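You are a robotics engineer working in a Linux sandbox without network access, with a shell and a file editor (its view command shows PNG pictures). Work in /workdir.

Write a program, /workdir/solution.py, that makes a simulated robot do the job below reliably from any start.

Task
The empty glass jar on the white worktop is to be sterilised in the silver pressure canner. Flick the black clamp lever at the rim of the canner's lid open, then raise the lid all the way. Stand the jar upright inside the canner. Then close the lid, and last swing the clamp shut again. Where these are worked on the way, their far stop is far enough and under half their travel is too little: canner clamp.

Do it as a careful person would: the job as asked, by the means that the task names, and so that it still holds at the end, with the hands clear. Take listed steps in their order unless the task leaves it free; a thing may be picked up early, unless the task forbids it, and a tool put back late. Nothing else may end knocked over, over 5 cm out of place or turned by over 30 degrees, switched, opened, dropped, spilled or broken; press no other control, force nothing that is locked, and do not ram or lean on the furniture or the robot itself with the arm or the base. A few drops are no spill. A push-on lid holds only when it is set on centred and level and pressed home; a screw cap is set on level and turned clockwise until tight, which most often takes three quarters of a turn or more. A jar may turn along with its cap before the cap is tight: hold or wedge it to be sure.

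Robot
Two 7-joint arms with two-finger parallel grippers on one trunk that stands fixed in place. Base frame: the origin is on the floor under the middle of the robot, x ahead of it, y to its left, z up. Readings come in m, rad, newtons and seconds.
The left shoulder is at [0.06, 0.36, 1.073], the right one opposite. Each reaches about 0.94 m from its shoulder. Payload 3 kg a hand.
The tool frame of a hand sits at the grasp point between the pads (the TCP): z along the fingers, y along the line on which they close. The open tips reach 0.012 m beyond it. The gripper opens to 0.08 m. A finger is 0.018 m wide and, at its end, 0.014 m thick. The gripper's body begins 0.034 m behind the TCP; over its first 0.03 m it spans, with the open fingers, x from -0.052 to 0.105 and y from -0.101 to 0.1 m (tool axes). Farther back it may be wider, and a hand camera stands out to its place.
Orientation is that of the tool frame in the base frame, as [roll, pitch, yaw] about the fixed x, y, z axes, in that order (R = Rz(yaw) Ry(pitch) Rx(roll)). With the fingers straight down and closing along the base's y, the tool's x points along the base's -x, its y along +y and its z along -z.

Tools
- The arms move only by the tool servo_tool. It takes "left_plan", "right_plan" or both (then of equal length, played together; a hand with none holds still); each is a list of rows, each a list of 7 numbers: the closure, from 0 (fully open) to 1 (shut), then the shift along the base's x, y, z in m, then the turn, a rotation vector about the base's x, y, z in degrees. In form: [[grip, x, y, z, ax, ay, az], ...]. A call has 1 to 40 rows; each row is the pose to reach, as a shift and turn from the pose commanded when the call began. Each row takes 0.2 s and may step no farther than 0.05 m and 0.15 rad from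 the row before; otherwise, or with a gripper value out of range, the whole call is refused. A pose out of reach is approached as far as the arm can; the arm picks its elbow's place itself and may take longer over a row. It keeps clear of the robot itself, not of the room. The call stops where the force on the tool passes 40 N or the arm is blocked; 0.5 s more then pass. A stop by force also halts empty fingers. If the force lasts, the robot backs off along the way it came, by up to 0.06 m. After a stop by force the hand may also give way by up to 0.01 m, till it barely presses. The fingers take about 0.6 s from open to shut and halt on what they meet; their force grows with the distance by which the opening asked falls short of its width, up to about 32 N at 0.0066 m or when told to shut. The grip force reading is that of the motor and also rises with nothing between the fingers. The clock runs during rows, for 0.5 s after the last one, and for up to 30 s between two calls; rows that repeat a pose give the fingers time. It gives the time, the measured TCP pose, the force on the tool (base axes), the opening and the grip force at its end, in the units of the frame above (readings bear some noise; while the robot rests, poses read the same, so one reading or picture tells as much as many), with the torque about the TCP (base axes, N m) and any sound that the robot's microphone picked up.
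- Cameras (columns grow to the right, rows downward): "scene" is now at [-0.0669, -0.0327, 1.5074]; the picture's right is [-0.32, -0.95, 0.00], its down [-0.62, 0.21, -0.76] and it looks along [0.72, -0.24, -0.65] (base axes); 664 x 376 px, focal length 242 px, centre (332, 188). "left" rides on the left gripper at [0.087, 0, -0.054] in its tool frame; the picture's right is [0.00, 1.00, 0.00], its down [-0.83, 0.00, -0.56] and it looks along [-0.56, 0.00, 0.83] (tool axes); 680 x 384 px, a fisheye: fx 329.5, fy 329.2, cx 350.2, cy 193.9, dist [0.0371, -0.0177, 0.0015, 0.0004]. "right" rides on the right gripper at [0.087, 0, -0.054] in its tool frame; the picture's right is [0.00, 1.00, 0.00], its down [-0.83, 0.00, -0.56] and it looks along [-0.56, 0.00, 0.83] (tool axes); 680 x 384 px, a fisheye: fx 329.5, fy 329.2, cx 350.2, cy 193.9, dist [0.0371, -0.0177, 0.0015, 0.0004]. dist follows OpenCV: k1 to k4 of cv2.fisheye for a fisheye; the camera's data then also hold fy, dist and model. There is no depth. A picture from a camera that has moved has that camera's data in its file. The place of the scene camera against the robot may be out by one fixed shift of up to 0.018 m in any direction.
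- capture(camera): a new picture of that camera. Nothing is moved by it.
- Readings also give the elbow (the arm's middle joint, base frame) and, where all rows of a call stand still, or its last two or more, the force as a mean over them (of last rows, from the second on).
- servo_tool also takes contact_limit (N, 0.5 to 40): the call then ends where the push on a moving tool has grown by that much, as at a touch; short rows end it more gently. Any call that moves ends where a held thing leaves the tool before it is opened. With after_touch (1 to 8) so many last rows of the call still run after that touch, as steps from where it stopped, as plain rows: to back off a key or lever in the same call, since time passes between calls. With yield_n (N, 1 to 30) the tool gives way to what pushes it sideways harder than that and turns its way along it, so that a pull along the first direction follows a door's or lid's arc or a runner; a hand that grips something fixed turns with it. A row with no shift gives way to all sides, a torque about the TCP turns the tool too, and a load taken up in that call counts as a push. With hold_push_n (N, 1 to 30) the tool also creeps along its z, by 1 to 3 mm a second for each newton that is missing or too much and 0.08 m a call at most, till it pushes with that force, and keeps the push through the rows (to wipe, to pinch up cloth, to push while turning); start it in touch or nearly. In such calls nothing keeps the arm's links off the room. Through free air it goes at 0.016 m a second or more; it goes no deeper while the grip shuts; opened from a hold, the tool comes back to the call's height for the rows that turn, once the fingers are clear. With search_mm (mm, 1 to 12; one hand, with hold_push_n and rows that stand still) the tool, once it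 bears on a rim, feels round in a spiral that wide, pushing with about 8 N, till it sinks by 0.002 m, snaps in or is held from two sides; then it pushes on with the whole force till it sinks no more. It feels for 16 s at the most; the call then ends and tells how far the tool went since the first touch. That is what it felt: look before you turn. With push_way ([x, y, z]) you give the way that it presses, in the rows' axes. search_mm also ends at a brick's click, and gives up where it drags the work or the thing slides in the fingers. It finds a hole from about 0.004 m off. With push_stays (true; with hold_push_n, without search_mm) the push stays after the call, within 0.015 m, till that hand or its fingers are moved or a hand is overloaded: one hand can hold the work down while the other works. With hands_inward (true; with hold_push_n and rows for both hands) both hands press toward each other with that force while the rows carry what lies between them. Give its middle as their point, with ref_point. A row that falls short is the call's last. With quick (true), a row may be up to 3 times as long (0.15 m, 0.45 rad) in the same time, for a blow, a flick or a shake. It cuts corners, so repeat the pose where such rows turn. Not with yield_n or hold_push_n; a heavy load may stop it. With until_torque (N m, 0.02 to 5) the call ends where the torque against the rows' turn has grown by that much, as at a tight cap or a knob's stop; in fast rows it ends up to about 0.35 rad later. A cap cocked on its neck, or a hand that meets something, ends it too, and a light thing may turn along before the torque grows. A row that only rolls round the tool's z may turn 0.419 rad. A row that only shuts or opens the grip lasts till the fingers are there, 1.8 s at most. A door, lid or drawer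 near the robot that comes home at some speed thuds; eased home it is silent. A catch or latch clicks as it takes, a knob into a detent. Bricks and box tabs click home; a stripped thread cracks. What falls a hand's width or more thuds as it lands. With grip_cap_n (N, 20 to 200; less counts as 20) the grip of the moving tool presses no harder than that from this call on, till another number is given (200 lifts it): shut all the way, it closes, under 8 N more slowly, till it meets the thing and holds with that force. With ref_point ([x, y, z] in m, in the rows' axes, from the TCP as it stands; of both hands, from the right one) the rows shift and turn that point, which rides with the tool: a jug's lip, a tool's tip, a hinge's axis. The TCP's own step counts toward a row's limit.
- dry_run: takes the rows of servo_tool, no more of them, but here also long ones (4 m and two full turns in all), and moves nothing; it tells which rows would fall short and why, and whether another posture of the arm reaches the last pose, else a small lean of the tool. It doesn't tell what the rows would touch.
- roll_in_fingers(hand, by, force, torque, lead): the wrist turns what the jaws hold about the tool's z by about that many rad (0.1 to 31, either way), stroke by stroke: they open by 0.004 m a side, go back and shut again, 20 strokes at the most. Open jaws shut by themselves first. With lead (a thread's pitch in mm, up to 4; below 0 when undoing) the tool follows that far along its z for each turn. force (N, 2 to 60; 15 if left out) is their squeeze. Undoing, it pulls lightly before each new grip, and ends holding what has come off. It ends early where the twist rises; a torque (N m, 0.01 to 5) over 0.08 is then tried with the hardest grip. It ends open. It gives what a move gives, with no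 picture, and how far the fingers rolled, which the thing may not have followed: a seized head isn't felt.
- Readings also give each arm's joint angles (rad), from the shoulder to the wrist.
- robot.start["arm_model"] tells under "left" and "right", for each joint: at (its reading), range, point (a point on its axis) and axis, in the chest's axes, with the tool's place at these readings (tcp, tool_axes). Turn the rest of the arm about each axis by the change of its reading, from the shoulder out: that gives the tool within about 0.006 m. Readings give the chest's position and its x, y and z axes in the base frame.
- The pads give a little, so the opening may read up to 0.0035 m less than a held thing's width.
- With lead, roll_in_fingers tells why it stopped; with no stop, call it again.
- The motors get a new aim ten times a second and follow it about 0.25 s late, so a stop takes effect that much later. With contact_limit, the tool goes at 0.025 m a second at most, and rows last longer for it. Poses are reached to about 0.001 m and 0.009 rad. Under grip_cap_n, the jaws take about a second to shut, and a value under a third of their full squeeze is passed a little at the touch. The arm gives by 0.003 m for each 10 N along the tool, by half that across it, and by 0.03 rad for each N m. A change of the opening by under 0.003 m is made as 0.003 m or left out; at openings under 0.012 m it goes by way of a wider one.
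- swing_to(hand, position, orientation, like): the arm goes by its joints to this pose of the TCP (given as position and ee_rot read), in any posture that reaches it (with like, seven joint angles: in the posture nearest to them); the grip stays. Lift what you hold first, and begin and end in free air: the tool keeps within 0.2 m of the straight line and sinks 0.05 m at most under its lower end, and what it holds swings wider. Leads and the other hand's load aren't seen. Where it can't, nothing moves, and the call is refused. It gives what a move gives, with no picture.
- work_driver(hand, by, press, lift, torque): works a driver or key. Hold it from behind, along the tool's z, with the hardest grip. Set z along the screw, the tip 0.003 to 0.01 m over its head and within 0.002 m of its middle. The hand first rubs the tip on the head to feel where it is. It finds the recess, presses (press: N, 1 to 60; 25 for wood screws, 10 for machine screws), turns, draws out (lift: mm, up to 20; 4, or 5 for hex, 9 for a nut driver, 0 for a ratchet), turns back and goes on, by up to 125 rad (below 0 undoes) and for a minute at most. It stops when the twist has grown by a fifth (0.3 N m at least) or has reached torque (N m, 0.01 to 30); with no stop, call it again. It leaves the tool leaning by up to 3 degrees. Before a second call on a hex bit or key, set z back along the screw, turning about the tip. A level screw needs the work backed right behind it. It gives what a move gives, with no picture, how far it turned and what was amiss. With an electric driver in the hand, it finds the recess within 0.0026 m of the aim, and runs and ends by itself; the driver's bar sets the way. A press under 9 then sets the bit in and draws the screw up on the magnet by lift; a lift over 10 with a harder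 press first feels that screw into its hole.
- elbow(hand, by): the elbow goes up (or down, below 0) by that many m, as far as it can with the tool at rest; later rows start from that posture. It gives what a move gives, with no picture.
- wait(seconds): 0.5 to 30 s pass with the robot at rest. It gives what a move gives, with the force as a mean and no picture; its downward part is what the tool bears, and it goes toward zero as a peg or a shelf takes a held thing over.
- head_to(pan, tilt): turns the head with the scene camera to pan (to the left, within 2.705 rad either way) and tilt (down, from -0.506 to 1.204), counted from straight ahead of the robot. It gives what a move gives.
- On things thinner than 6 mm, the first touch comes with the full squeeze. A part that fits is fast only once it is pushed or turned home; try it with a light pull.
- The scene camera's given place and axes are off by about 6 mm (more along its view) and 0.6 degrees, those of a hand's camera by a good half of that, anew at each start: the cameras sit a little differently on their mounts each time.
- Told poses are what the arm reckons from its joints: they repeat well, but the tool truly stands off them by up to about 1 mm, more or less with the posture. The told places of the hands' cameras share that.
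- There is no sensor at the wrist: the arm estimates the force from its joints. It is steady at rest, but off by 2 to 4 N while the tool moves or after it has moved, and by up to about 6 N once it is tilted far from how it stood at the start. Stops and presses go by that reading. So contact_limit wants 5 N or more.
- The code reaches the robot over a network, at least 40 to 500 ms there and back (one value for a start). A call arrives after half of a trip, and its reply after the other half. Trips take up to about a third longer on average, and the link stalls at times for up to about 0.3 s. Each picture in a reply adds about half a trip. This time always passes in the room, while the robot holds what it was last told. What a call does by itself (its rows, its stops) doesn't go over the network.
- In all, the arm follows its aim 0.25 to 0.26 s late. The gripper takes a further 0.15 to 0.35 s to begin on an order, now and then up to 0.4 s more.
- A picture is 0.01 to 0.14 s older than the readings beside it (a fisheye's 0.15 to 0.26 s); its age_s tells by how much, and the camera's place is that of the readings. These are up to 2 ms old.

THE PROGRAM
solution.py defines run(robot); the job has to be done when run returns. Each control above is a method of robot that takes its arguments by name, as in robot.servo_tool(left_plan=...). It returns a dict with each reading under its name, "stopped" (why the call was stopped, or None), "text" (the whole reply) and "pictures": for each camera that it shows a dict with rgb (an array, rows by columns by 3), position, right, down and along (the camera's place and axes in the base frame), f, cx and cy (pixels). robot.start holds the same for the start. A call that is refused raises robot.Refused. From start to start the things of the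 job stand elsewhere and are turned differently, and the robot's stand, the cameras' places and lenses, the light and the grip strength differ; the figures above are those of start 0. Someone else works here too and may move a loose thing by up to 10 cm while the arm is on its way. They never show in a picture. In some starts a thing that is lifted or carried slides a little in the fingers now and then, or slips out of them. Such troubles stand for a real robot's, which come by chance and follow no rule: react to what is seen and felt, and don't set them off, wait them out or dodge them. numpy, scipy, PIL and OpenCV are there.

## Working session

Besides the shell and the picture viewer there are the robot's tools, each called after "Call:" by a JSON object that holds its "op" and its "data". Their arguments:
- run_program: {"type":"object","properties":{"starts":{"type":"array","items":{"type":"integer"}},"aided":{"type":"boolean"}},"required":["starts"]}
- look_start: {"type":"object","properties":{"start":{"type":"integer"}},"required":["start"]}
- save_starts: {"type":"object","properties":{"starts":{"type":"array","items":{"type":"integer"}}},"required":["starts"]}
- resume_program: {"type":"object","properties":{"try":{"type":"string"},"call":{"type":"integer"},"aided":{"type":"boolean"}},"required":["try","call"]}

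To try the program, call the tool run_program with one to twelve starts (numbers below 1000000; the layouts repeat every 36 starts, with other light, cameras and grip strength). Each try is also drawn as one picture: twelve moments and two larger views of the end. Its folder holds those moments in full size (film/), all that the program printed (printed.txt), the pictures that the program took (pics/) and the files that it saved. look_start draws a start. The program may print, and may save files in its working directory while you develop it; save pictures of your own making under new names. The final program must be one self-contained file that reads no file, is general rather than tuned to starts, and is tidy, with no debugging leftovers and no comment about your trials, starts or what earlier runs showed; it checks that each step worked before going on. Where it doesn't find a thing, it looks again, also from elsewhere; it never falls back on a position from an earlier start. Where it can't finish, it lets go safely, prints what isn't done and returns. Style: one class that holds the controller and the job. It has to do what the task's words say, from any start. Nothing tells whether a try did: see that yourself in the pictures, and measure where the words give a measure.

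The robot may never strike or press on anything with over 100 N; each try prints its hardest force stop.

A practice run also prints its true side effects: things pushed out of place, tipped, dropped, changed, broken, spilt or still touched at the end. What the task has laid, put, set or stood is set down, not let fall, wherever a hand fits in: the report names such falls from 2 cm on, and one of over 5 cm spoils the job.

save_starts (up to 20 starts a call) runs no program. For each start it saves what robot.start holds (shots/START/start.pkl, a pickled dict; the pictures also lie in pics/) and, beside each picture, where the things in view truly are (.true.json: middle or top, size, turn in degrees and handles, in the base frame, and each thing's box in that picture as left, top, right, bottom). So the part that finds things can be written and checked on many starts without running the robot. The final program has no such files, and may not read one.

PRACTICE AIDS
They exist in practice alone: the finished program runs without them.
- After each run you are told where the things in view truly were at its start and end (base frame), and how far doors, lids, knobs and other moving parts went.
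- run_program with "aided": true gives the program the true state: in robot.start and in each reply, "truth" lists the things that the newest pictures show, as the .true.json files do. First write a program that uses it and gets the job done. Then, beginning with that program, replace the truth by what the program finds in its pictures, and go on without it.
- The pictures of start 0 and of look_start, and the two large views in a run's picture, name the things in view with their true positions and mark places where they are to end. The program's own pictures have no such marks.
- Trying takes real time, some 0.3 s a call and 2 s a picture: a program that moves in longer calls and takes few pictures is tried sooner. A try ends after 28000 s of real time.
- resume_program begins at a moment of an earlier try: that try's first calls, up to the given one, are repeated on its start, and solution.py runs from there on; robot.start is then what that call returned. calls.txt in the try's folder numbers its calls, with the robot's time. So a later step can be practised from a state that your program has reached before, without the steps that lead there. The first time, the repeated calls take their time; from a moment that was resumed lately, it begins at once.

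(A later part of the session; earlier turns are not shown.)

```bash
        raise RuntimeError("the jar is not seen standing on the worktop")

    def sight_jar(self, hand, expected, tolerance):
        jar, score = fit_jar(self.capture(hand), expected + grid((0.045, 0.045), (61, 61)))
        if score < 0.35 or distance(jar, expected) > tolerance:
            raise RuntimeError("the jar is no longer where it was seen")
        return jar

    def shaft(self, jar):
        """Where the hand can rise and sink near the jar, clear of the cupboard and the handles."""
        aside = jar[1] - self.canner[1]
        return np.array([min(jar[0], self.canner[0] - 0.01),
                         self.canner[1] + np.copysign(max(abs(aside), 0.22), aside)])

    def pick_jar(self, hand, jar):
        """Takes the jar by its neck from above and lifts it off the worktop."""
        # The camera's side of the hand is turned away from the canner; a hand that
        # has to lean does so about the line on which its fingers close.
        yaw = bearing(jar - SHOULDER[hand][:2])
        if self.reaches_down(hand, jar):
            yaw += np.clip(bearing(self.canner[:2] - jar) - yaw, -105, 105)
        shaft = self.shaft(jar)
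        self.park_other(hand)
        self.glide(hand, [at_height(shaft, CARRY_Z), at_height(shaft, HOVER_Z + 0.01),
                          at_height(jar, HOVER_Z)], yaw, opening=WIDE, settle=2)
        jar = self.sight_jar(hand, jar, 0.012)
        lifted, turned = self.hover(hand, at_height(jar, LIFT_Z), yaw)
        self.move(hand, [(lifted, turned)])
        self.move(hand, [(at_height(jar, NECK_Z), turned)], touch=7)
        if self.pose(hand)[0][2] > NECK_Z + 0.009:
            raise RuntimeError("the fingers came down on the jar")
        self.sight_jar(hand, jar, 0.008)
        self.grip(hand, 0)
        self.check_hold(hand)
        self.move(hand, [(lifted, turned)], step=0.015)
        self.check_hold(hand)

    def holds_jar(self, hand):
        return 0.055 < self.opening(hand) < WIDE - 0.003

    def check_hold(self, hand):
        if not self.holds_jar(hand):
            raise RuntimeError("the jar is not in the fingers")

    def set_down(self, hand):
        """Lowers the jar till it stands and lets go of it."""
        place, turned = self.aim[hand]
        for _ in range(3):
            self.move(hand, [(at_height(place, NECK_Z - 0.008), turned)], touch=6)
            if self.pose(hand)[0][2] < NECK_Z + 0.022:
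                break
        self.withdraw(hand)

    def bring_jar_near(self, hand, jar):
        """Moves the jar to the canner's side, where both hands reach it."""
        goal = self.on_canner((-0.06, np.copysign(0.27, jar[1] - self.canner[1]), LIFT_Z))
        self.pick_jar(hand, jar)
        try:
            self.move(hand, [(goal, self.aim[hand][1])], step=0.03)
        except RuntimeError:
            if self.holds_jar(hand):
                self.set_down(hand)
            raise
        self.set_down(hand)

    def load_jar(self, hand, jar):
        self.pick_jar(hand, jar)
        shaft = self.shaft(jar)
        try:
            self.glide(hand, [at_height(shaft, HOVER_Z), at_height(shaft, CARRY_Z)], step=0.03)
            self.centre_over_pot(hand)
            self.glide(hand, [at_height(self.canner, HOVER_Z - 0.005)], step=0.03)
        except RuntimeError:
            if self.holds_jar(hand):
                self.glide(hand, [at_height(self.aim[hand][0], CARRY_Z), at_height(shaft, CARRY_Z),
                                  at_height(shaft, LIFT_Z)], step=0.03)
                self.set_down(hand)
            raise
        self.set_down(hand)

    def centre_over_pot(self, hand):
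        """Brings the jar over the pot's mouth, which leaves the hand little room."""
        levels = [((0.12, 0.12, 0), (49, 49, 1), 4, 5), ((0.006, 0.006, 0), (13, 13, 1), 2.5, 1),
                  ((0.002, 0.002, 0), (9, 9, 1), 1.5, 1)]
        for _ in range(3):
            expected = self.canner
            self.glide(hand, [at_height(expected, CARRY_Z)], step=0.03, settle=2)
            self.check_hold(hand)
            rim, score = fit_outline(self.capture(hand), POT_RIM, expected, levels)
            if score < 0.38:
                break
            self.canner = rim
            if distance(rim, expected) < 0.01:
                return
        raise RuntimeError("the pot's mouth is not seen under the jar")

    # The controller

    def pose(self, hand):
        return (np.array(self.readings[f"{hand}_position"]),
                Rotation.from_euler("xyz", self.readings[f"{hand}_ee_rot"]).as_matrix())

    def opening(self, hand):
        return self.readings[f"{hand}_opening"]

    def call(self, control, **arguments):
        try:
            return control(**arguments)
        except self.robot.Refused as refusal:
            raise RuntimeError(f"the robot refused: {refusal}") from refusal

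    def servo(self, hand, poses, **options):
        place, turned = self.aim[hand]
        rows = [[self.closure[hand], *(goal - place),
                 *Rotation.from_matrix(rotation @ turned.T).as_rotvec(degrees=True)]
                for goal, rotation in poses]
        options[f"{hand}_plan"] = np.array(rows).tolist()
        self.readings = self.call(self.robot.servo_tool, **options)
        self.aim[hand] = poses[-1]

    def grip(self, hand, opening, force=200):
        """Drives the fingers to this opening and tells where they came to rest."""
        self.closure[hand] = 1 - opening / WIDE
        self.servo(hand, [self.aim[hand]] * 2, grip_cap_n=force)
        return self.opening(hand)

    def move(self, hand, poses, opening=None, step=0.04, settle=0, touch=None):
        """Leads the hand through the poses; tells whether a touch of that force ended it."""
        if opening is not None:
            self.closure[hand] = 1 - opening / WIDE
        path = [pose for start, end in zip([self.aim[hand]] + poses, poses)
                for pose in between(start, end, step)]
        path += path[-1:] * settle
        options = {"contact_limit": touch} if touch else {}
        for first in range(0, len(path), 20):
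            self.servo(hand, path[first:first + 20], **options)
            (place, turned), (goal, rotation) = self.pose(hand), self.aim[hand]
            stopped = self.readings["stopped"]
            if (stopped or np.linalg.norm(goal - place) > 0.008
                    or Rotation.from_matrix(rotation @ turned.T).magnitude() > 0.15):
                self.aim[hand] = place, turned
                if touch and stopped and "force" in stopped:
                    return True
                raise RuntimeError(stopped or f"the {hand} hand fell short of its aim")
        return False

    def reach_in(self, hand, pose, thing):
        """Puts the open fingers round a thing, feeling for anything in their way."""
        for _ in range(2):
            self.move(hand, [pose], touch=8)
            if np.linalg.norm(self.pose(hand)[0] - pose[0]) < 0.005:
                return
        raise RuntimeError(f"the fingers ran into {thing}")

    def in_reach(self, hand, pose):
        axis = pose[1][:, 2]
        arm = pose[0] - HAND_LENGTH * axis - SHOULDER[hand]
        across = np.linalg.norm(np.cross(arm, axis))
        return np.hypot(arm @ axis, across - WRIST_OFFSET) < ARM_LENGTH

    def reaches_down(self, hand, place):
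        return self.in_reach(hand, (at_height(place, HOVER_Z - 0.005), down()))

    def hover(self, hand, place, yaw):
        """The pose with the fingers down, leaning outward as the reach and the cupboard demand."""
        outward = turn("z", bearing(place - SHOULDER[hand]))
        cupboard = np.inf if self.canner is None else self.canner[0] + CUPBOARD_X
        for lean in range(41):
            turned = outward @ turn("y", -lean) @ outward.T @ down(yaw)
            wrist = place - HAND_LENGTH * turned[:, 2]
            if self.in_reach(hand, (place, turned)) and (wrist[0] < cupboard or wrist[2] < CUPBOARD_Z):
                break
        return place, turned

    def glide(self, hand, places, yaw=None, step=0.04, **options):
        """Leads the hovering hand through the places, turning to yaw on the way to the first."""
        place, turned = self.aim[hand]
        *_, sin, cos = Rotation.from_matrix(turned @ down().T).as_quat()
        # Yaws count within the span that the wrist can turn through.
        present = (2 * np.degrees(np.arctan2(sin, cos)) + 215) % 360 - 215
        yaw = present if yaw is None else yaw
        marks = [np.append(place, present)] + [np.append(goal, yaw) for goal in places]
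        poses = []
        for start, end in zip(marks, marks[1:]):
            count = 1 + int(max(np.linalg.norm(end[:3] - start[:3]) / step, abs(end[3] - start[3]) / 7))
            poses += [self.hover(hand, mark[:3], mark[3])
                      for mark in np.linspace(start, end, count + 1)[1:]]
        self.move(hand, poses, step=step, **options)

    def withdraw(self, hand):
        """Lets go and takes the hand back into the free room above the worktop."""
        self.grip(hand, min(self.opening(hand) + 0.03, WIDE))
        place, turned = self.aim[hand]
        if hand == "right" and self.sideways:
            if np.linalg.norm(place - SIDE_POSE[0]) > 0.01:
                back = np.clip(place[1] - self.canner[1] + 0.15, 0, 0.06)
                clear = place - back * turned[:, 2]
                self.move(hand, [(clear, turned), (self.beside_lid(clear), turned), SIDE_POSE])
        elif place[2] < CARRY_Z + 0.005:
            clear = place + (0, 0, 0.05)
            front = np.array([min(clear[0], self.canner[0] - 0.01), clear[1], clear[2]])
            self.glide(hand, [clear, front, at_height(front, max(clear[2], CARRY_Z + 0.01))], step=0.025)

    def parked(self, hand):
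        return np.linalg.norm(self.aim[hand][0] - PARK[hand]) < 0.01

    def park(self, hand):
        if hand == "right" and self.sideways:
            self.swing((PARK["right"], down()), PARK_POSTURE)
            self.sideways = False
        elif not self.parked(hand):
            self.glide(hand, [PARK[hand]], 0)

    def park_other(self, hand):
        self.park("left" if hand == "right" else "right")

    def turn_sideways(self):
        """Gives the right arm the posture in which its fingers point across to the left."""
        self.park("right")
        self.swing(SIDE_POSE, SIDE_POSTURE)
        self.sideways = True

    def swing(self, pose, posture):
        self.park("left")
        self.readings = self.call(self.robot.swing_to, hand="right", position=pose[0].tolist(),
                                  orientation=Rotation.from_matrix(pose[1]).as_euler("xyz").tolist(),
                                  like=posture)
        self.aim["right"] = self.pose("right")
        if np.linalg.norm(self.aim["right"][0] - pose[0]) > 0.01:
            raise RuntimeError("the right arm did not swing round")

    def view(self, hand, picture):
        return prepare(picture, self.pose(hand)[1] @ self.camera_shift[hand])

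    def capture(self, hand):
        return self.view(hand, self.call(self.robot.capture, camera=hand)["pictures"][hand])

    def look(self, hand, place, yaw=0):
        self.park_other(hand)
        self.glide(hand, [place], yaw, opening=WIDE, settle=2)
        self.aim[hand] = self.pose(hand)
        return self.capture(hand)


def run(robot):
    CannerJob(robot).run()
E
cat > dev/tail.py <<'E'


# ---- development tail
import pickle, sys
LOG=[]; SAVED=[]; TR={}
def log(*a): LOG.append(' '.join(map(str,a)))
_print=print
def print(*a):
    log('PRINT',*a); _print(' '.join(map(str,a))[:150])
def stack():
    f=sys._getframe(2); n=[]
    while f:
        if f.f_code.co_name not in('run','servo','call','move','glide','<lambda>','<module>','capture','look','inspect') and f.f_globals is globals(): n.append(f.f_code.co_name)
        f=f.f_back
    return '<'.join(n[:2])
def r1(x,k=1): return np.round(np.asarray(x,float),k).tolist()
def true_canner():
    l=TR.get('canner lid')
    if not l: return None
    yaw=np.degrees(np.arctan2(-l['axis'][0],l['axis'][1])); return np.r_[(np.array(l['pivot'])-turn('z',yaw)@HINGE)[:2],yaw]
_fj=fit_jar
def fit_jar(view,places,in_pot=False):
    j,s=_fj(view,places,in_pot); t=TR.get('cream jar')
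    log('   JAR',stack(),'score %.2f'%s,r1(j,3),'err',t and r1((j-t['centre'][:2])*1000),t and (t['centre'],t.get('tilt')))
    return j,s
_fo=fit_outline
def fit_outline(view,outline,seed,levels,scale=0.3):
    c,s=_fo(view,outline,seed,levels,scale); t=true_canner()
    nm={id(SHUT_CANNER):'shut',id(OPEN_CANNER):'open',id(POT_RIM):'rim',id(LEVER):'lever'}.get(id(outline),'coarse')
    if nm=='lever': log('   FIT lever %.2f'%s,r1(c[2]),'true',TR.get('canner clamp',{}).get('now'))
    else: log('   FIT',nm,'%.2f'%s,r1(c,3),'err',t is not None and r1((c-t)*[1000,1000,1]),'lid',TR.get('canner lid',{}).get('now'))
    return c,s
class Dev(CannerJob):
    def note(s,d):
        for t in d.get('truth',[]) or []:
            if 'size' in t or 'pivot' in t: TR[t['name']]=t
    def __init__(s,robot):
        s.note(robot.start); super().__init__(robot); log('shift',{h:r1(v*1000) for h,v in s.camera_shift.items()})
    def call(s,control,**kw):
        d=super().call(control,**kw); s.note(d)
        if 'camera' in kw:
            c=kw['camera']; SAVED.append((stack(),c,{k:v for k,v in d['pictures'][c].items() if k!='rgb'},d.get('truth'),s.pose(c),s.opening(c),s.camera_shift[c],s.canner))
        elif 'hand' in kw: log('swing',d['t'],d['right_position'],d['right_joint angles'],d['stopped'])
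        return d
    def servo(s,h,poses,**o):
        super().servo(h,poses,**o); d=s.readings; p,R=s.pose(h); e=(p-s.aim[h][0])*1000
        log(('!!' if d['stopped'] or np.linalg.norm(e)>8 else '')+stack(),d['t'],h[0],r1(p,3),'err',r1(e),r1(np.degrees(Rotation.from_matrix(R@s.aim[h][1].T).magnitude())),'F',d[h+'_contact_force'],'op',d[h+'_opening'],d[h+'_grip_force'],'q',r1(d[h+'_joint angles'],2),(d['stopped'] or '')[:70],d.get('heard','') or '',*[l[:250] for l in d['text'].split('\n') if 'out of reach' in l])
    def lid_angle(s):
        try: a=super().lid_angle()
        except RuntimeError: a=100; log('   LID not seen')
        log('   LID',a,'true',TR.get('canner lid',{}).get('now'))
        return a if not LID_FREE else 100
LID_FREE=True
def run(robot):
    try: Dev(robot).run()
    finally:
        pickle.dump((SAVED,[]),open('caps.pkl','wb')); open('log.txt','w').write('\n'.join(LOG))
E
cat > dev/build.sh <<'E'
#!/bin/sh
cd /workdir; if [ "$1" = final ]; then cp dev/final.py solution.py; else cat dev/final.py dev/tail.py > solution.py; fi
python -c "import solution"; rm -rf __pycache__
E
chmod +x dev/build.sh; dev/build.sh
cd dev && cat > t22.py <<'E'
import final as F, data, pickle, numpy as np, time, json
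np.set_printoptions(precision=1,suppress=True,linewidth=220)
class Rb: pass
for r in data.runs():
    s=int(r.split('start')[-1]); rb=Rb(); rb.start=pickle.load(open(f'../shots/{s}/start.pkl','rb'))
    t=time.time(); j=F.CannerJob(rb); print(s,j.canner*[1000,1000,1],{h:v*1000 for h,v in j.camera_shift.items()},round(time.time()-t,1))
    o=[]
    for x in data.load(r):
        J=x['truth'].get('cream jar')
        if x['name'] in('jar_wide','jar_near','jar_gripped') and J and J['tilt']==0:
            J=np.array(J['centre'][:2]); v=F.prepare(x['pic'],x['pose'][1]@j.camera_shift[x['cam']])
            if x['name']!='jar_wide' and F.distance(x['pose'][0],J)>0.02: continue
            t=time.time(); p,sc=F.fit_jar(v,J+0.0007+(F.grid((0.225,0.3),(151,201)) if x['name']=='jar_wide' else F.grid((0.045,0.045),(61,61))))
            o+=[x['name'][4:],f'{sc:.2f}',(p-J)*1000]
    print('   ',*o[:18])
E
python t22.py; python - <<'E'
import pickle
m=pickle.load(open('/workdir/shots/0/start.pkl','rb'))['arm_model']; print(m['left']['range'],m['right']['range'])
E
```

```text
1 [550. 254.   0.] {'left': array([-3.8,  0. ,  0. ]), 'right': array([ 1.7, -2.5,  1.5])} 1.9
    wide 0.80 [-1.3 -2.3] near 0.73 [-0.3 -0.3] gripped 0.51 [-0.3  0.7]
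4 [493. 150.   0.] {'left': array([-2.2, -2.2, -1.8]), 'right': array([-2.3, -1.8, -0.8])} 1.7
    wide 0.73 [-0.3  0.7] near 0.70 [0.7 1.7] gripped 0.58 [1.2 1.7]
7 [597.  66.   0.] {'left': array([-0.5,  0. , -4.7]), 'right': array([ 2.7, -2.2, -9.8])} 1.7
    wide 0.82 [-0.8  1.7] near 0.73 [-0.8  1.2] gripped 0.64 [-0.8  2.2]
10 [683. 100.   0.] {'left': array([-3.5, -2.2, -4.2]), 'right': array([-3. , -2.5, -4.5])} 1.6
    wide 0.73 [1.7 0.2] gripped 0.57 [-1.8  1.2]
11 [597. 300.   0.] {'left': array([-4.7, -0.7,  2.7]), 'right': array([-1.2,  0.2,  2.3])} 1.8
    wide 0.86 [0.7 0.7] wide 0.85 [0.2 1.2] wide 0.85 [0.2 1.2] wide 0.85 [0.2 1.2]
22 [573. -44.   0.] {'left': array([ 4.3,  0.3, -3. ]), 'right': array([-3.7, -1.8, -1.7])} 1.8
    wide 0.78 [2.2 0.7] near 0.65 [-1.3  1.7] gripped 0.55 [-2.3  2.7]
25 [650. 213.   0.] {'left': array([ 1.2,  0.7, -8.3]), 'right': array([-3.7,  2.3,  0.5])} 1.8
    wide 0.75 [ 2.2 -0.8] wide 0.70 [ 1.7 -1.3] near 0.72 [-1.8  0.7] gripped 0.70 [-1.8  1.2] wide 0.72 [ 1.7 -0.8] near 0.72 [-1.3  0.7]
28 [600. 227.   0.] {'left': array([ 0.5,  1.7, -2.8]), 'right': array([ 2.8,  0.3, -1.7])} 1.7
    wide 0.60 [ 2.2 -1.8] wide 0.58 [-0.3 -1.3] wide 0.61 [-0.3 -1.8] wide 0.61 [ 0.7 -1.8]
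30 [550.  90.   0.] {'left': array([-0.5,  0.2, -5.7]), 'right': array([-5.3, -0.7, -1.2])} 2.0
    wide 0.66 [ 0.7 -0.8] near 0.56 [0.7 0.7] gripped 0.45 [-2.8 -0.8]
32 [546. 273.   0.] {'left': array([-6.3, -2.5,  5.7]), 'right': array([-3.,  4., -4.])} 2.1
    wide 0.80 [0.7 1.2] near 0.62 [-0.3  0.2] gripped 0.50 [-1.3  0.7] wide 0.74 [-2.3  0.2] near 0.77 [-0.8  0.2] gripped 0.64 [-1.3  0.7]
[[-2.86234, 2.86234], [-1.72788, 1.72788], [-2.86234, 2.86234], [0.10472, 3.03687], [-2.86234, 2.86234], [-0.57596, 3.12414], [-3.64774, 2.07694]] [[-2.86234, 2.86234], [-1.72788, 1.72788], [-2.86234, 2.86234], [0.10472, 3.03687], [-2.86234, 2.86234], [-0.57596, 3.12414], [-3.64774, 2.07694]]
```

Call:
{"op": "run_program", "data": {"starts": [1,10,11,22,25,28], "aided": true}}

```text
start 1: the program ran to its end; ended at 234 s after 92 calls; force stops 0; side effects: none; picture: runs/011_start1/film.png
truly, at the start (base frame, m): canner clamp middle [0.423, 0.257, 1.094], turned to 0.0 degrees (shut 0.0, open 90.0); canner lid middle [0.55, 0.257, 1.08], turned to -0.0 degrees (shut 0.0, open 100.0); cream jar middle [0.464, -0.218, 0.959], turned 92.0 degrees; canner vent middle [0.545, 0.197, 1.1], turned to -0.0 degrees (shut 0.0, open 50.0); nutmeg tin middle [0.806, -0.038, 1.391], turned -98.0 degrees; allspice tin middle [0.809, -0.113, 1.391], turned -81.0 degrees; baking dresser left door middle [0.739, 0.054, 1.631], turned to 0.0 degrees (shut 0.0, open 105.0); ginger tin middle [0.808, 0.106, 1.391], turned -76.0 degrees; cinnamon tin middle [0.809, 0.18, 1.391], turned -85.0 degrees; flour cupboard door middle [0.739, 0.425, 1.761], turned to 0.0 degrees (shut 0.0, open 88.0)
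truly, at the end (base frame, m): canner clamp middle [0.423, 0.252, 1.094], turned to 0.0 degrees (shut 0.0, open 90.0); canner lid middle [0.55, 0.255, 1.08], turned to -0.0 degrees (shut 0.0, open 100.0); canner vent middle [0.546, 0.195, 1.1], turned to 0.0 degrees (shut 0.0, open 50.0); kitchen scale tare button middle [0.464, -0.435, 0.919], slid to -0.0 (shut 0.0, open 0.002)
truly, parts that move: canner clamp turns from 0 (shut) to 90 (open) degrees: 0 at the start, 0 to 90 on the way, 0 at the end; canner lid turns from 0 (shut) to 100 (open) degrees: -0 at the start, -0 to 100 on the way, -0 at the end; canner vent turns from 0 (shut) to 50 (open) degrees: -0 at the start, -0 to 0.1 on the way, 0 at the end; baking dresser left door turns from 0 (shut) to 105 (open) degrees: 0 at the start, 0 to 0 on the way, 0 at the end; flour cupboard door turns from 0 (shut) to 88 (open) degrees: 0 at the start, 0 to 0 on the way, 0 at the end; kitchen scale tare button slides from 0 (shut) to 2 (open) mm: -0 at the start, -0 to -0 on the way, -0 at the end; baking left drawer slides from 0 (shut) to 345 (open) mm: 0 at the start, 0 to 0 on the way, 0 at the end; baking right drawer slides from 0 (shut) to 345 (open) mm: 0 at the start, 0 to 0 on the way, 0 at the end
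Done: the jar stands in the clamped canner

start 10: the program ran to its end; ended at 271 s after 104 calls; force stops 0; side effects: none; picture: runs/011_start10/film.png
truly, at the start (base frame, m): canner clamp middle [0.554, 0.1, 1.094], turned to 0.0 degrees (shut 0.0, open 90.0); canner lid middle [0.681, 0.1, 1.08], turned to -0.0 degrees (shut 0.0, open 100.0); cream jar middle [0.594, -0.157, 0.959], turned -75.0 degrees; canner vent middle [0.676, 0.04, 1.1], turned to -0.0 degrees (shut 0.0, open 50.0)
truly, at the end (base frame, m): canner clamp middle [0.555, 0.096, 1.094], turned to 0.0 degrees (shut 0.0, open 90.0); canner lid middle [0.682, 0.099, 1.08], turned to -0.0 degrees (shut 0.0, open 100.0)
truly, parts that move: canner clamp turns from 0 (shut) to 90 (open) degrees: 0 at the start, 0 to 90 on the way, 0 at the end; canner lid turns from 0 (shut) to 100 (open) degrees: -0 at the start, -0 to 100 on the way, -0 at the end; canner vent turns from 0 (shut) to 50 (open) degrees: -0 at the start, -0 to 0.1 on the way, 0 at the end; baking left drawer slides from 0 (shut) to 345 (open) mm: 0 at the start, 0 to 0 on the way, 0 at the end; kitchen scale tare button slides from 0 (shut) to 2 (open) mm: -0 at the start, -0 to -0 on the way, -0 at the end; baking right drawer slides from 0 (shut) to 345 (open) mm: 0 at the start, 0 to 0 on the way, 0 at the end; baking dresser left door turns from 0 (shut) to 105 (open) degrees: 0 at the start, 0 to 0 on the way, 0 at the end
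Could not stand the jar in the canner yet: the jar is no longer where it was seen
Done: the jar stands in the clamped canner

start 11: the program ran to its end; ended at 221 s after 92 calls; force stops 0; side effects: none; picture: runs/011_start11/film.png
truly, at the start (base frame, m): canner clamp middle [0.473, 0.299, 1.094], turned to 0.0 degrees (shut 0.0, open 90.0); canner lid middle [0.6, 0.299, 1.08], turned to -0.0 degrees (shut 0.0, open 100.0); cream jar middle [0.562, -0.075, 0.959], turned 158.0 degrees; canner vent middle [0.595, 0.239, 1.1], turned to -0.0 degrees (shut 0.0, open 50.0)
truly, at the end (base frame, m): canner clamp middle [0.472, 0.298, 1.094], turned to -0.0 degrees (shut 0.0, open 90.0); canner lid middle [0.599, 0.299, 1.08], turned to -0.0 degrees (shut 0.0, open 100.0); canner vent middle [0.595, 0.239, 1.1], turned to 0.0 degrees (shut 0.0, open 50.0)
truly, parts that move: canner clamp turns from 0 (shut) to 90 (open) degrees: 0 at the start, 0 to 90 on the way, -0 at the end; canner lid turns from 0 (shut) to 100 (open) degrees: -0 at the start, -0 to 100 on the way, -0 at the end; canner vent turns from 0 (shut) to 50 (open) degrees: -0 at the start, -0 to -0 on the way, 0 at the end; baking left drawer slides from 0 (shut) to 345 (open) mm: 0 at the start, 0 to 0 on the way, 0 at the end; kitchen scale tare button slides from 0 (shut) to 2 (open) mm: -0 at the start, -0 to -0 on the way, -0 at the end; sifter crank turns from 0 (shut) to 360 (open) degrees: 0 at the start, 0 to 0 on the way, 0 at the end; baking dresser left door turns from 0 (shut) to 105 (open) degrees: 0 at the start, 0 to 0 on the way, 0 at the end; baking right drawer slides from 0 (shut) to 345 (open) mm: 0 at the start, 0 to 0 on the way,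 0 at the end
Done: the jar stands in the clamped canner

start 22: the program ran to its end; ended at 248 s after 93 calls; force stops 0; side effects: none; picture: runs/011_start22/film.png
truly, at the start (base frame, m): canner clamp middle [0.423, -0.053, 1.094], turned to 0.0 degrees (shut 0.0, open 90.0); canner lid middle [0.55, -0.053, 1.08], turned to -0.0 degrees (shut 0.0, open 100.0); cream jar middle [0.526, -0.266, 0.959], turned 96.0 degrees; baking dresser right door middle [0.739, -0.354, 1.631], turned to 0.0 degrees (shut 0.0, open 105.0); cinnamon tin middle [0.808, 0.13, 1.391], turned -85.0 degrees; baking dresser left door middle [0.739, 0.004, 1.631], turned to 0.0 degrees (shut 0.0, open 105.0); ginger tin middle [0.808, 0.056, 1.391], turned -76.0 degrees; canner vent middle [0.545, -0.113, 1.1], turned to -0.0 degrees (shut 0.0, open 50.0); paprika tin middle [0.807, -0.238, 1.391], turned -76.0 degrees; mustard tin middle [0.808, -0.312, 1.391], turned -88.0 degrees; sage tin middle [0.807, -0.389, 1.391], turned -97.0 degrees; cloves tin middle [0.806, -0.018, 1.391], turned -102.0 degrees; allspice tin middle [0.809, -0.163, 1.391], turned -81.0 degrees
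truly, at the end (base frame, m): canner clamp middle [0.425, -0.059, 1.094], turned to 0.0 degrees (shut 0.0, open 90.0); canner lid middle [0.552, -0.055, 1.08], turned to -0.0 degrees (shut 0.0, open 100.0); kitchen scale tare button middle [0.464, -0.485, 0.919], slid to -0.0 (shut 0.0, open 0.002); canner vent middle [0.548, -0.115, 1.1], turned to 0.0 degrees (shut 0.0, open 50.0)
truly, parts that move: canner clamp turns from 0 (shut) to 90 (open) degrees: 0 at the start, 0 to 90 on the way, 0 at the end; canner lid turns from 0 (shut) to 100 (open) degrees: -0 at the start, -0 to 100 on the way, -0 at the end; baking dresser right door turns from 0 (shut) to 105 (open) degrees: 0 at the start, 0 to 0 on the way, 0 at the end; baking dresser left door turns from 0 (shut) to 105 (open) degrees: 0 at the start, 0 to 0 on the way, 0 at the end; canner vent turns from 0 (shut) to 50 (open) degrees: -0 at the start, -0 to 0.1 on the way, 0 at the end; kitchen scale tare button slides from 0 (shut) to 2 (open) mm: -0 at the start, -0 to -0 on the way, -0 at the end; baking right drawer slides from 0 (shut) to 345 (open) mm: 0 at the start, 0 to 0 on the way, 0 at the end; baking left drawer slides from 0 (shut) to 345 (open) mm: 0 at the start, 0 to 0 on the way, 0 at the end
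Done: the jar stands in the clamped canner

start 25: the program ran to its end; ended at 307 s after 123 calls; force stops 0; side effects: none; picture: runs/011_start25/film.png
truly, at the start (base frame, m): canner clamp middle [0.523, 0.214, 1.094], turned to 0.0 degrees (shut 0.0, open 90.0); canner lid middle [0.65, 0.214, 1.08], turned to -0.0 degrees (shut 0.0, open 100.0); cream jar middle [0.757, -0.155, 0.959], turned -23.0 degrees
truly, at the end (base frame, m): canner clamp middle [0.524, 0.209, 1.094], turned to 0.0 degrees (shut 0.0, open 90.0); canner lid middle [0.651, 0.212, 1.08], turned to -0.0 degrees (shut 0.0, open 100.0)
truly, parts that move: canner clamp turns from 0 (shut) to 90 (open) degrees: 0 at the start, 0 to 90 on the way, 0 at the end; canner lid turns from 0 (shut) to 100 (open) degrees: -0 at the start, -0 to 100 on the way, -0 at the end; canner vent turns from 0 (shut) to 50 (open) degrees: -0 at the start, -0 to -0 on the way, 0 at the end; baking left drawer slides from 0 (shut) to 345 (open) mm: 0 at the start, 0 to 0 on the way, 0 at the end; kitchen scale tare button slides from 0 (shut) to 2 (open) mm: -0 at the start, -0 to -0 on the way, -0 at the end; baking dresser left door turns from 0 (shut) to 105 (open) degrees: 0 at the start, 0 to 0 on the way, 0 at the end; baking right drawer slides from 0 (shut) to 345 (open) mm: 0 at the start, 0 to 0 on the way, 0 at the end; baking dresser right door turns from 0 (shut) to 105 (open) degrees: 0 at the start, 0 to 0 on the way, 0 at the end
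Could not stand the jar in the canner yet: the jar is no longer where it was seen
Done: the jar stands in the clamped canner

start 28: the program ran to its end; ended at 225 s after 92 calls; force stops 0; side effects: none; picture: runs/011_start28/film.png
truly, at the start (base frame, m): canner clamp middle [0.473, 0.229, 1.094], turned to 0.0 degrees (shut 0.0, open 90.0); canner lid middle [0.6, 0.229, 1.08], turned to -0.0 degrees (shut 0.0, open 100.0); cream jar middle [0.696, -0.023, 0.959], turned -95.0 degrees; canner vent middle [0.595, 0.169, 1.1], turned to -0.0 degrees (shut 0.0, open 50.0)
truly, at the end (base frame, m): canner clamp middle [0.473, 0.22, 1.094], turned to 0.0 degrees (shut 0.0, open 90.0); canner lid middle [0.6, 0.226, 1.08], turned to -0.0 degrees (shut 0.0, open 100.0); canner vent middle [0.598, 0.165, 1.1], turned to 0.0 degrees (shut 0.0, open 50.0)
truly, parts that move: canner clamp turns from 0 (shut) to 90 (open) degrees: 0 at the start, 0 to 90 on the way, 0 at the end; canner lid turns from 0 (shut) to 100 (open) degrees: -0 at the start, -0 to 100 on the way, -0 at the end; canner vent turns from 0 (shut) to 50 (open) degrees: -0 at the start, -0 to 0.1 on the way, 0 at the end; baking left drawer slides from 0 (shut) to 345 (open) mm: 0 at the start, 0 to 0 on the way, 0 at the end; kitchen scale tare button slides from 0 (shut) to 2 (open) mm: -0 at the start, -0 to -0 on the way, -0 at the end; baking dresser left door turns from 0 (shut) to 105 (open) degrees: 0 at the start, 0 to 0 on the way, 0 at the end; baking right drawer slides from 0 (shut) to 345 (open) mm: 0 at the start, 0 to 0 on the way, 0 at the end; sifter crank turns from 0 (shut) to 360 (open) degrees: 0 at the start, 0 to 0 on the way, 0 at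 the end
Done: the jar stands in the clamped canner
```

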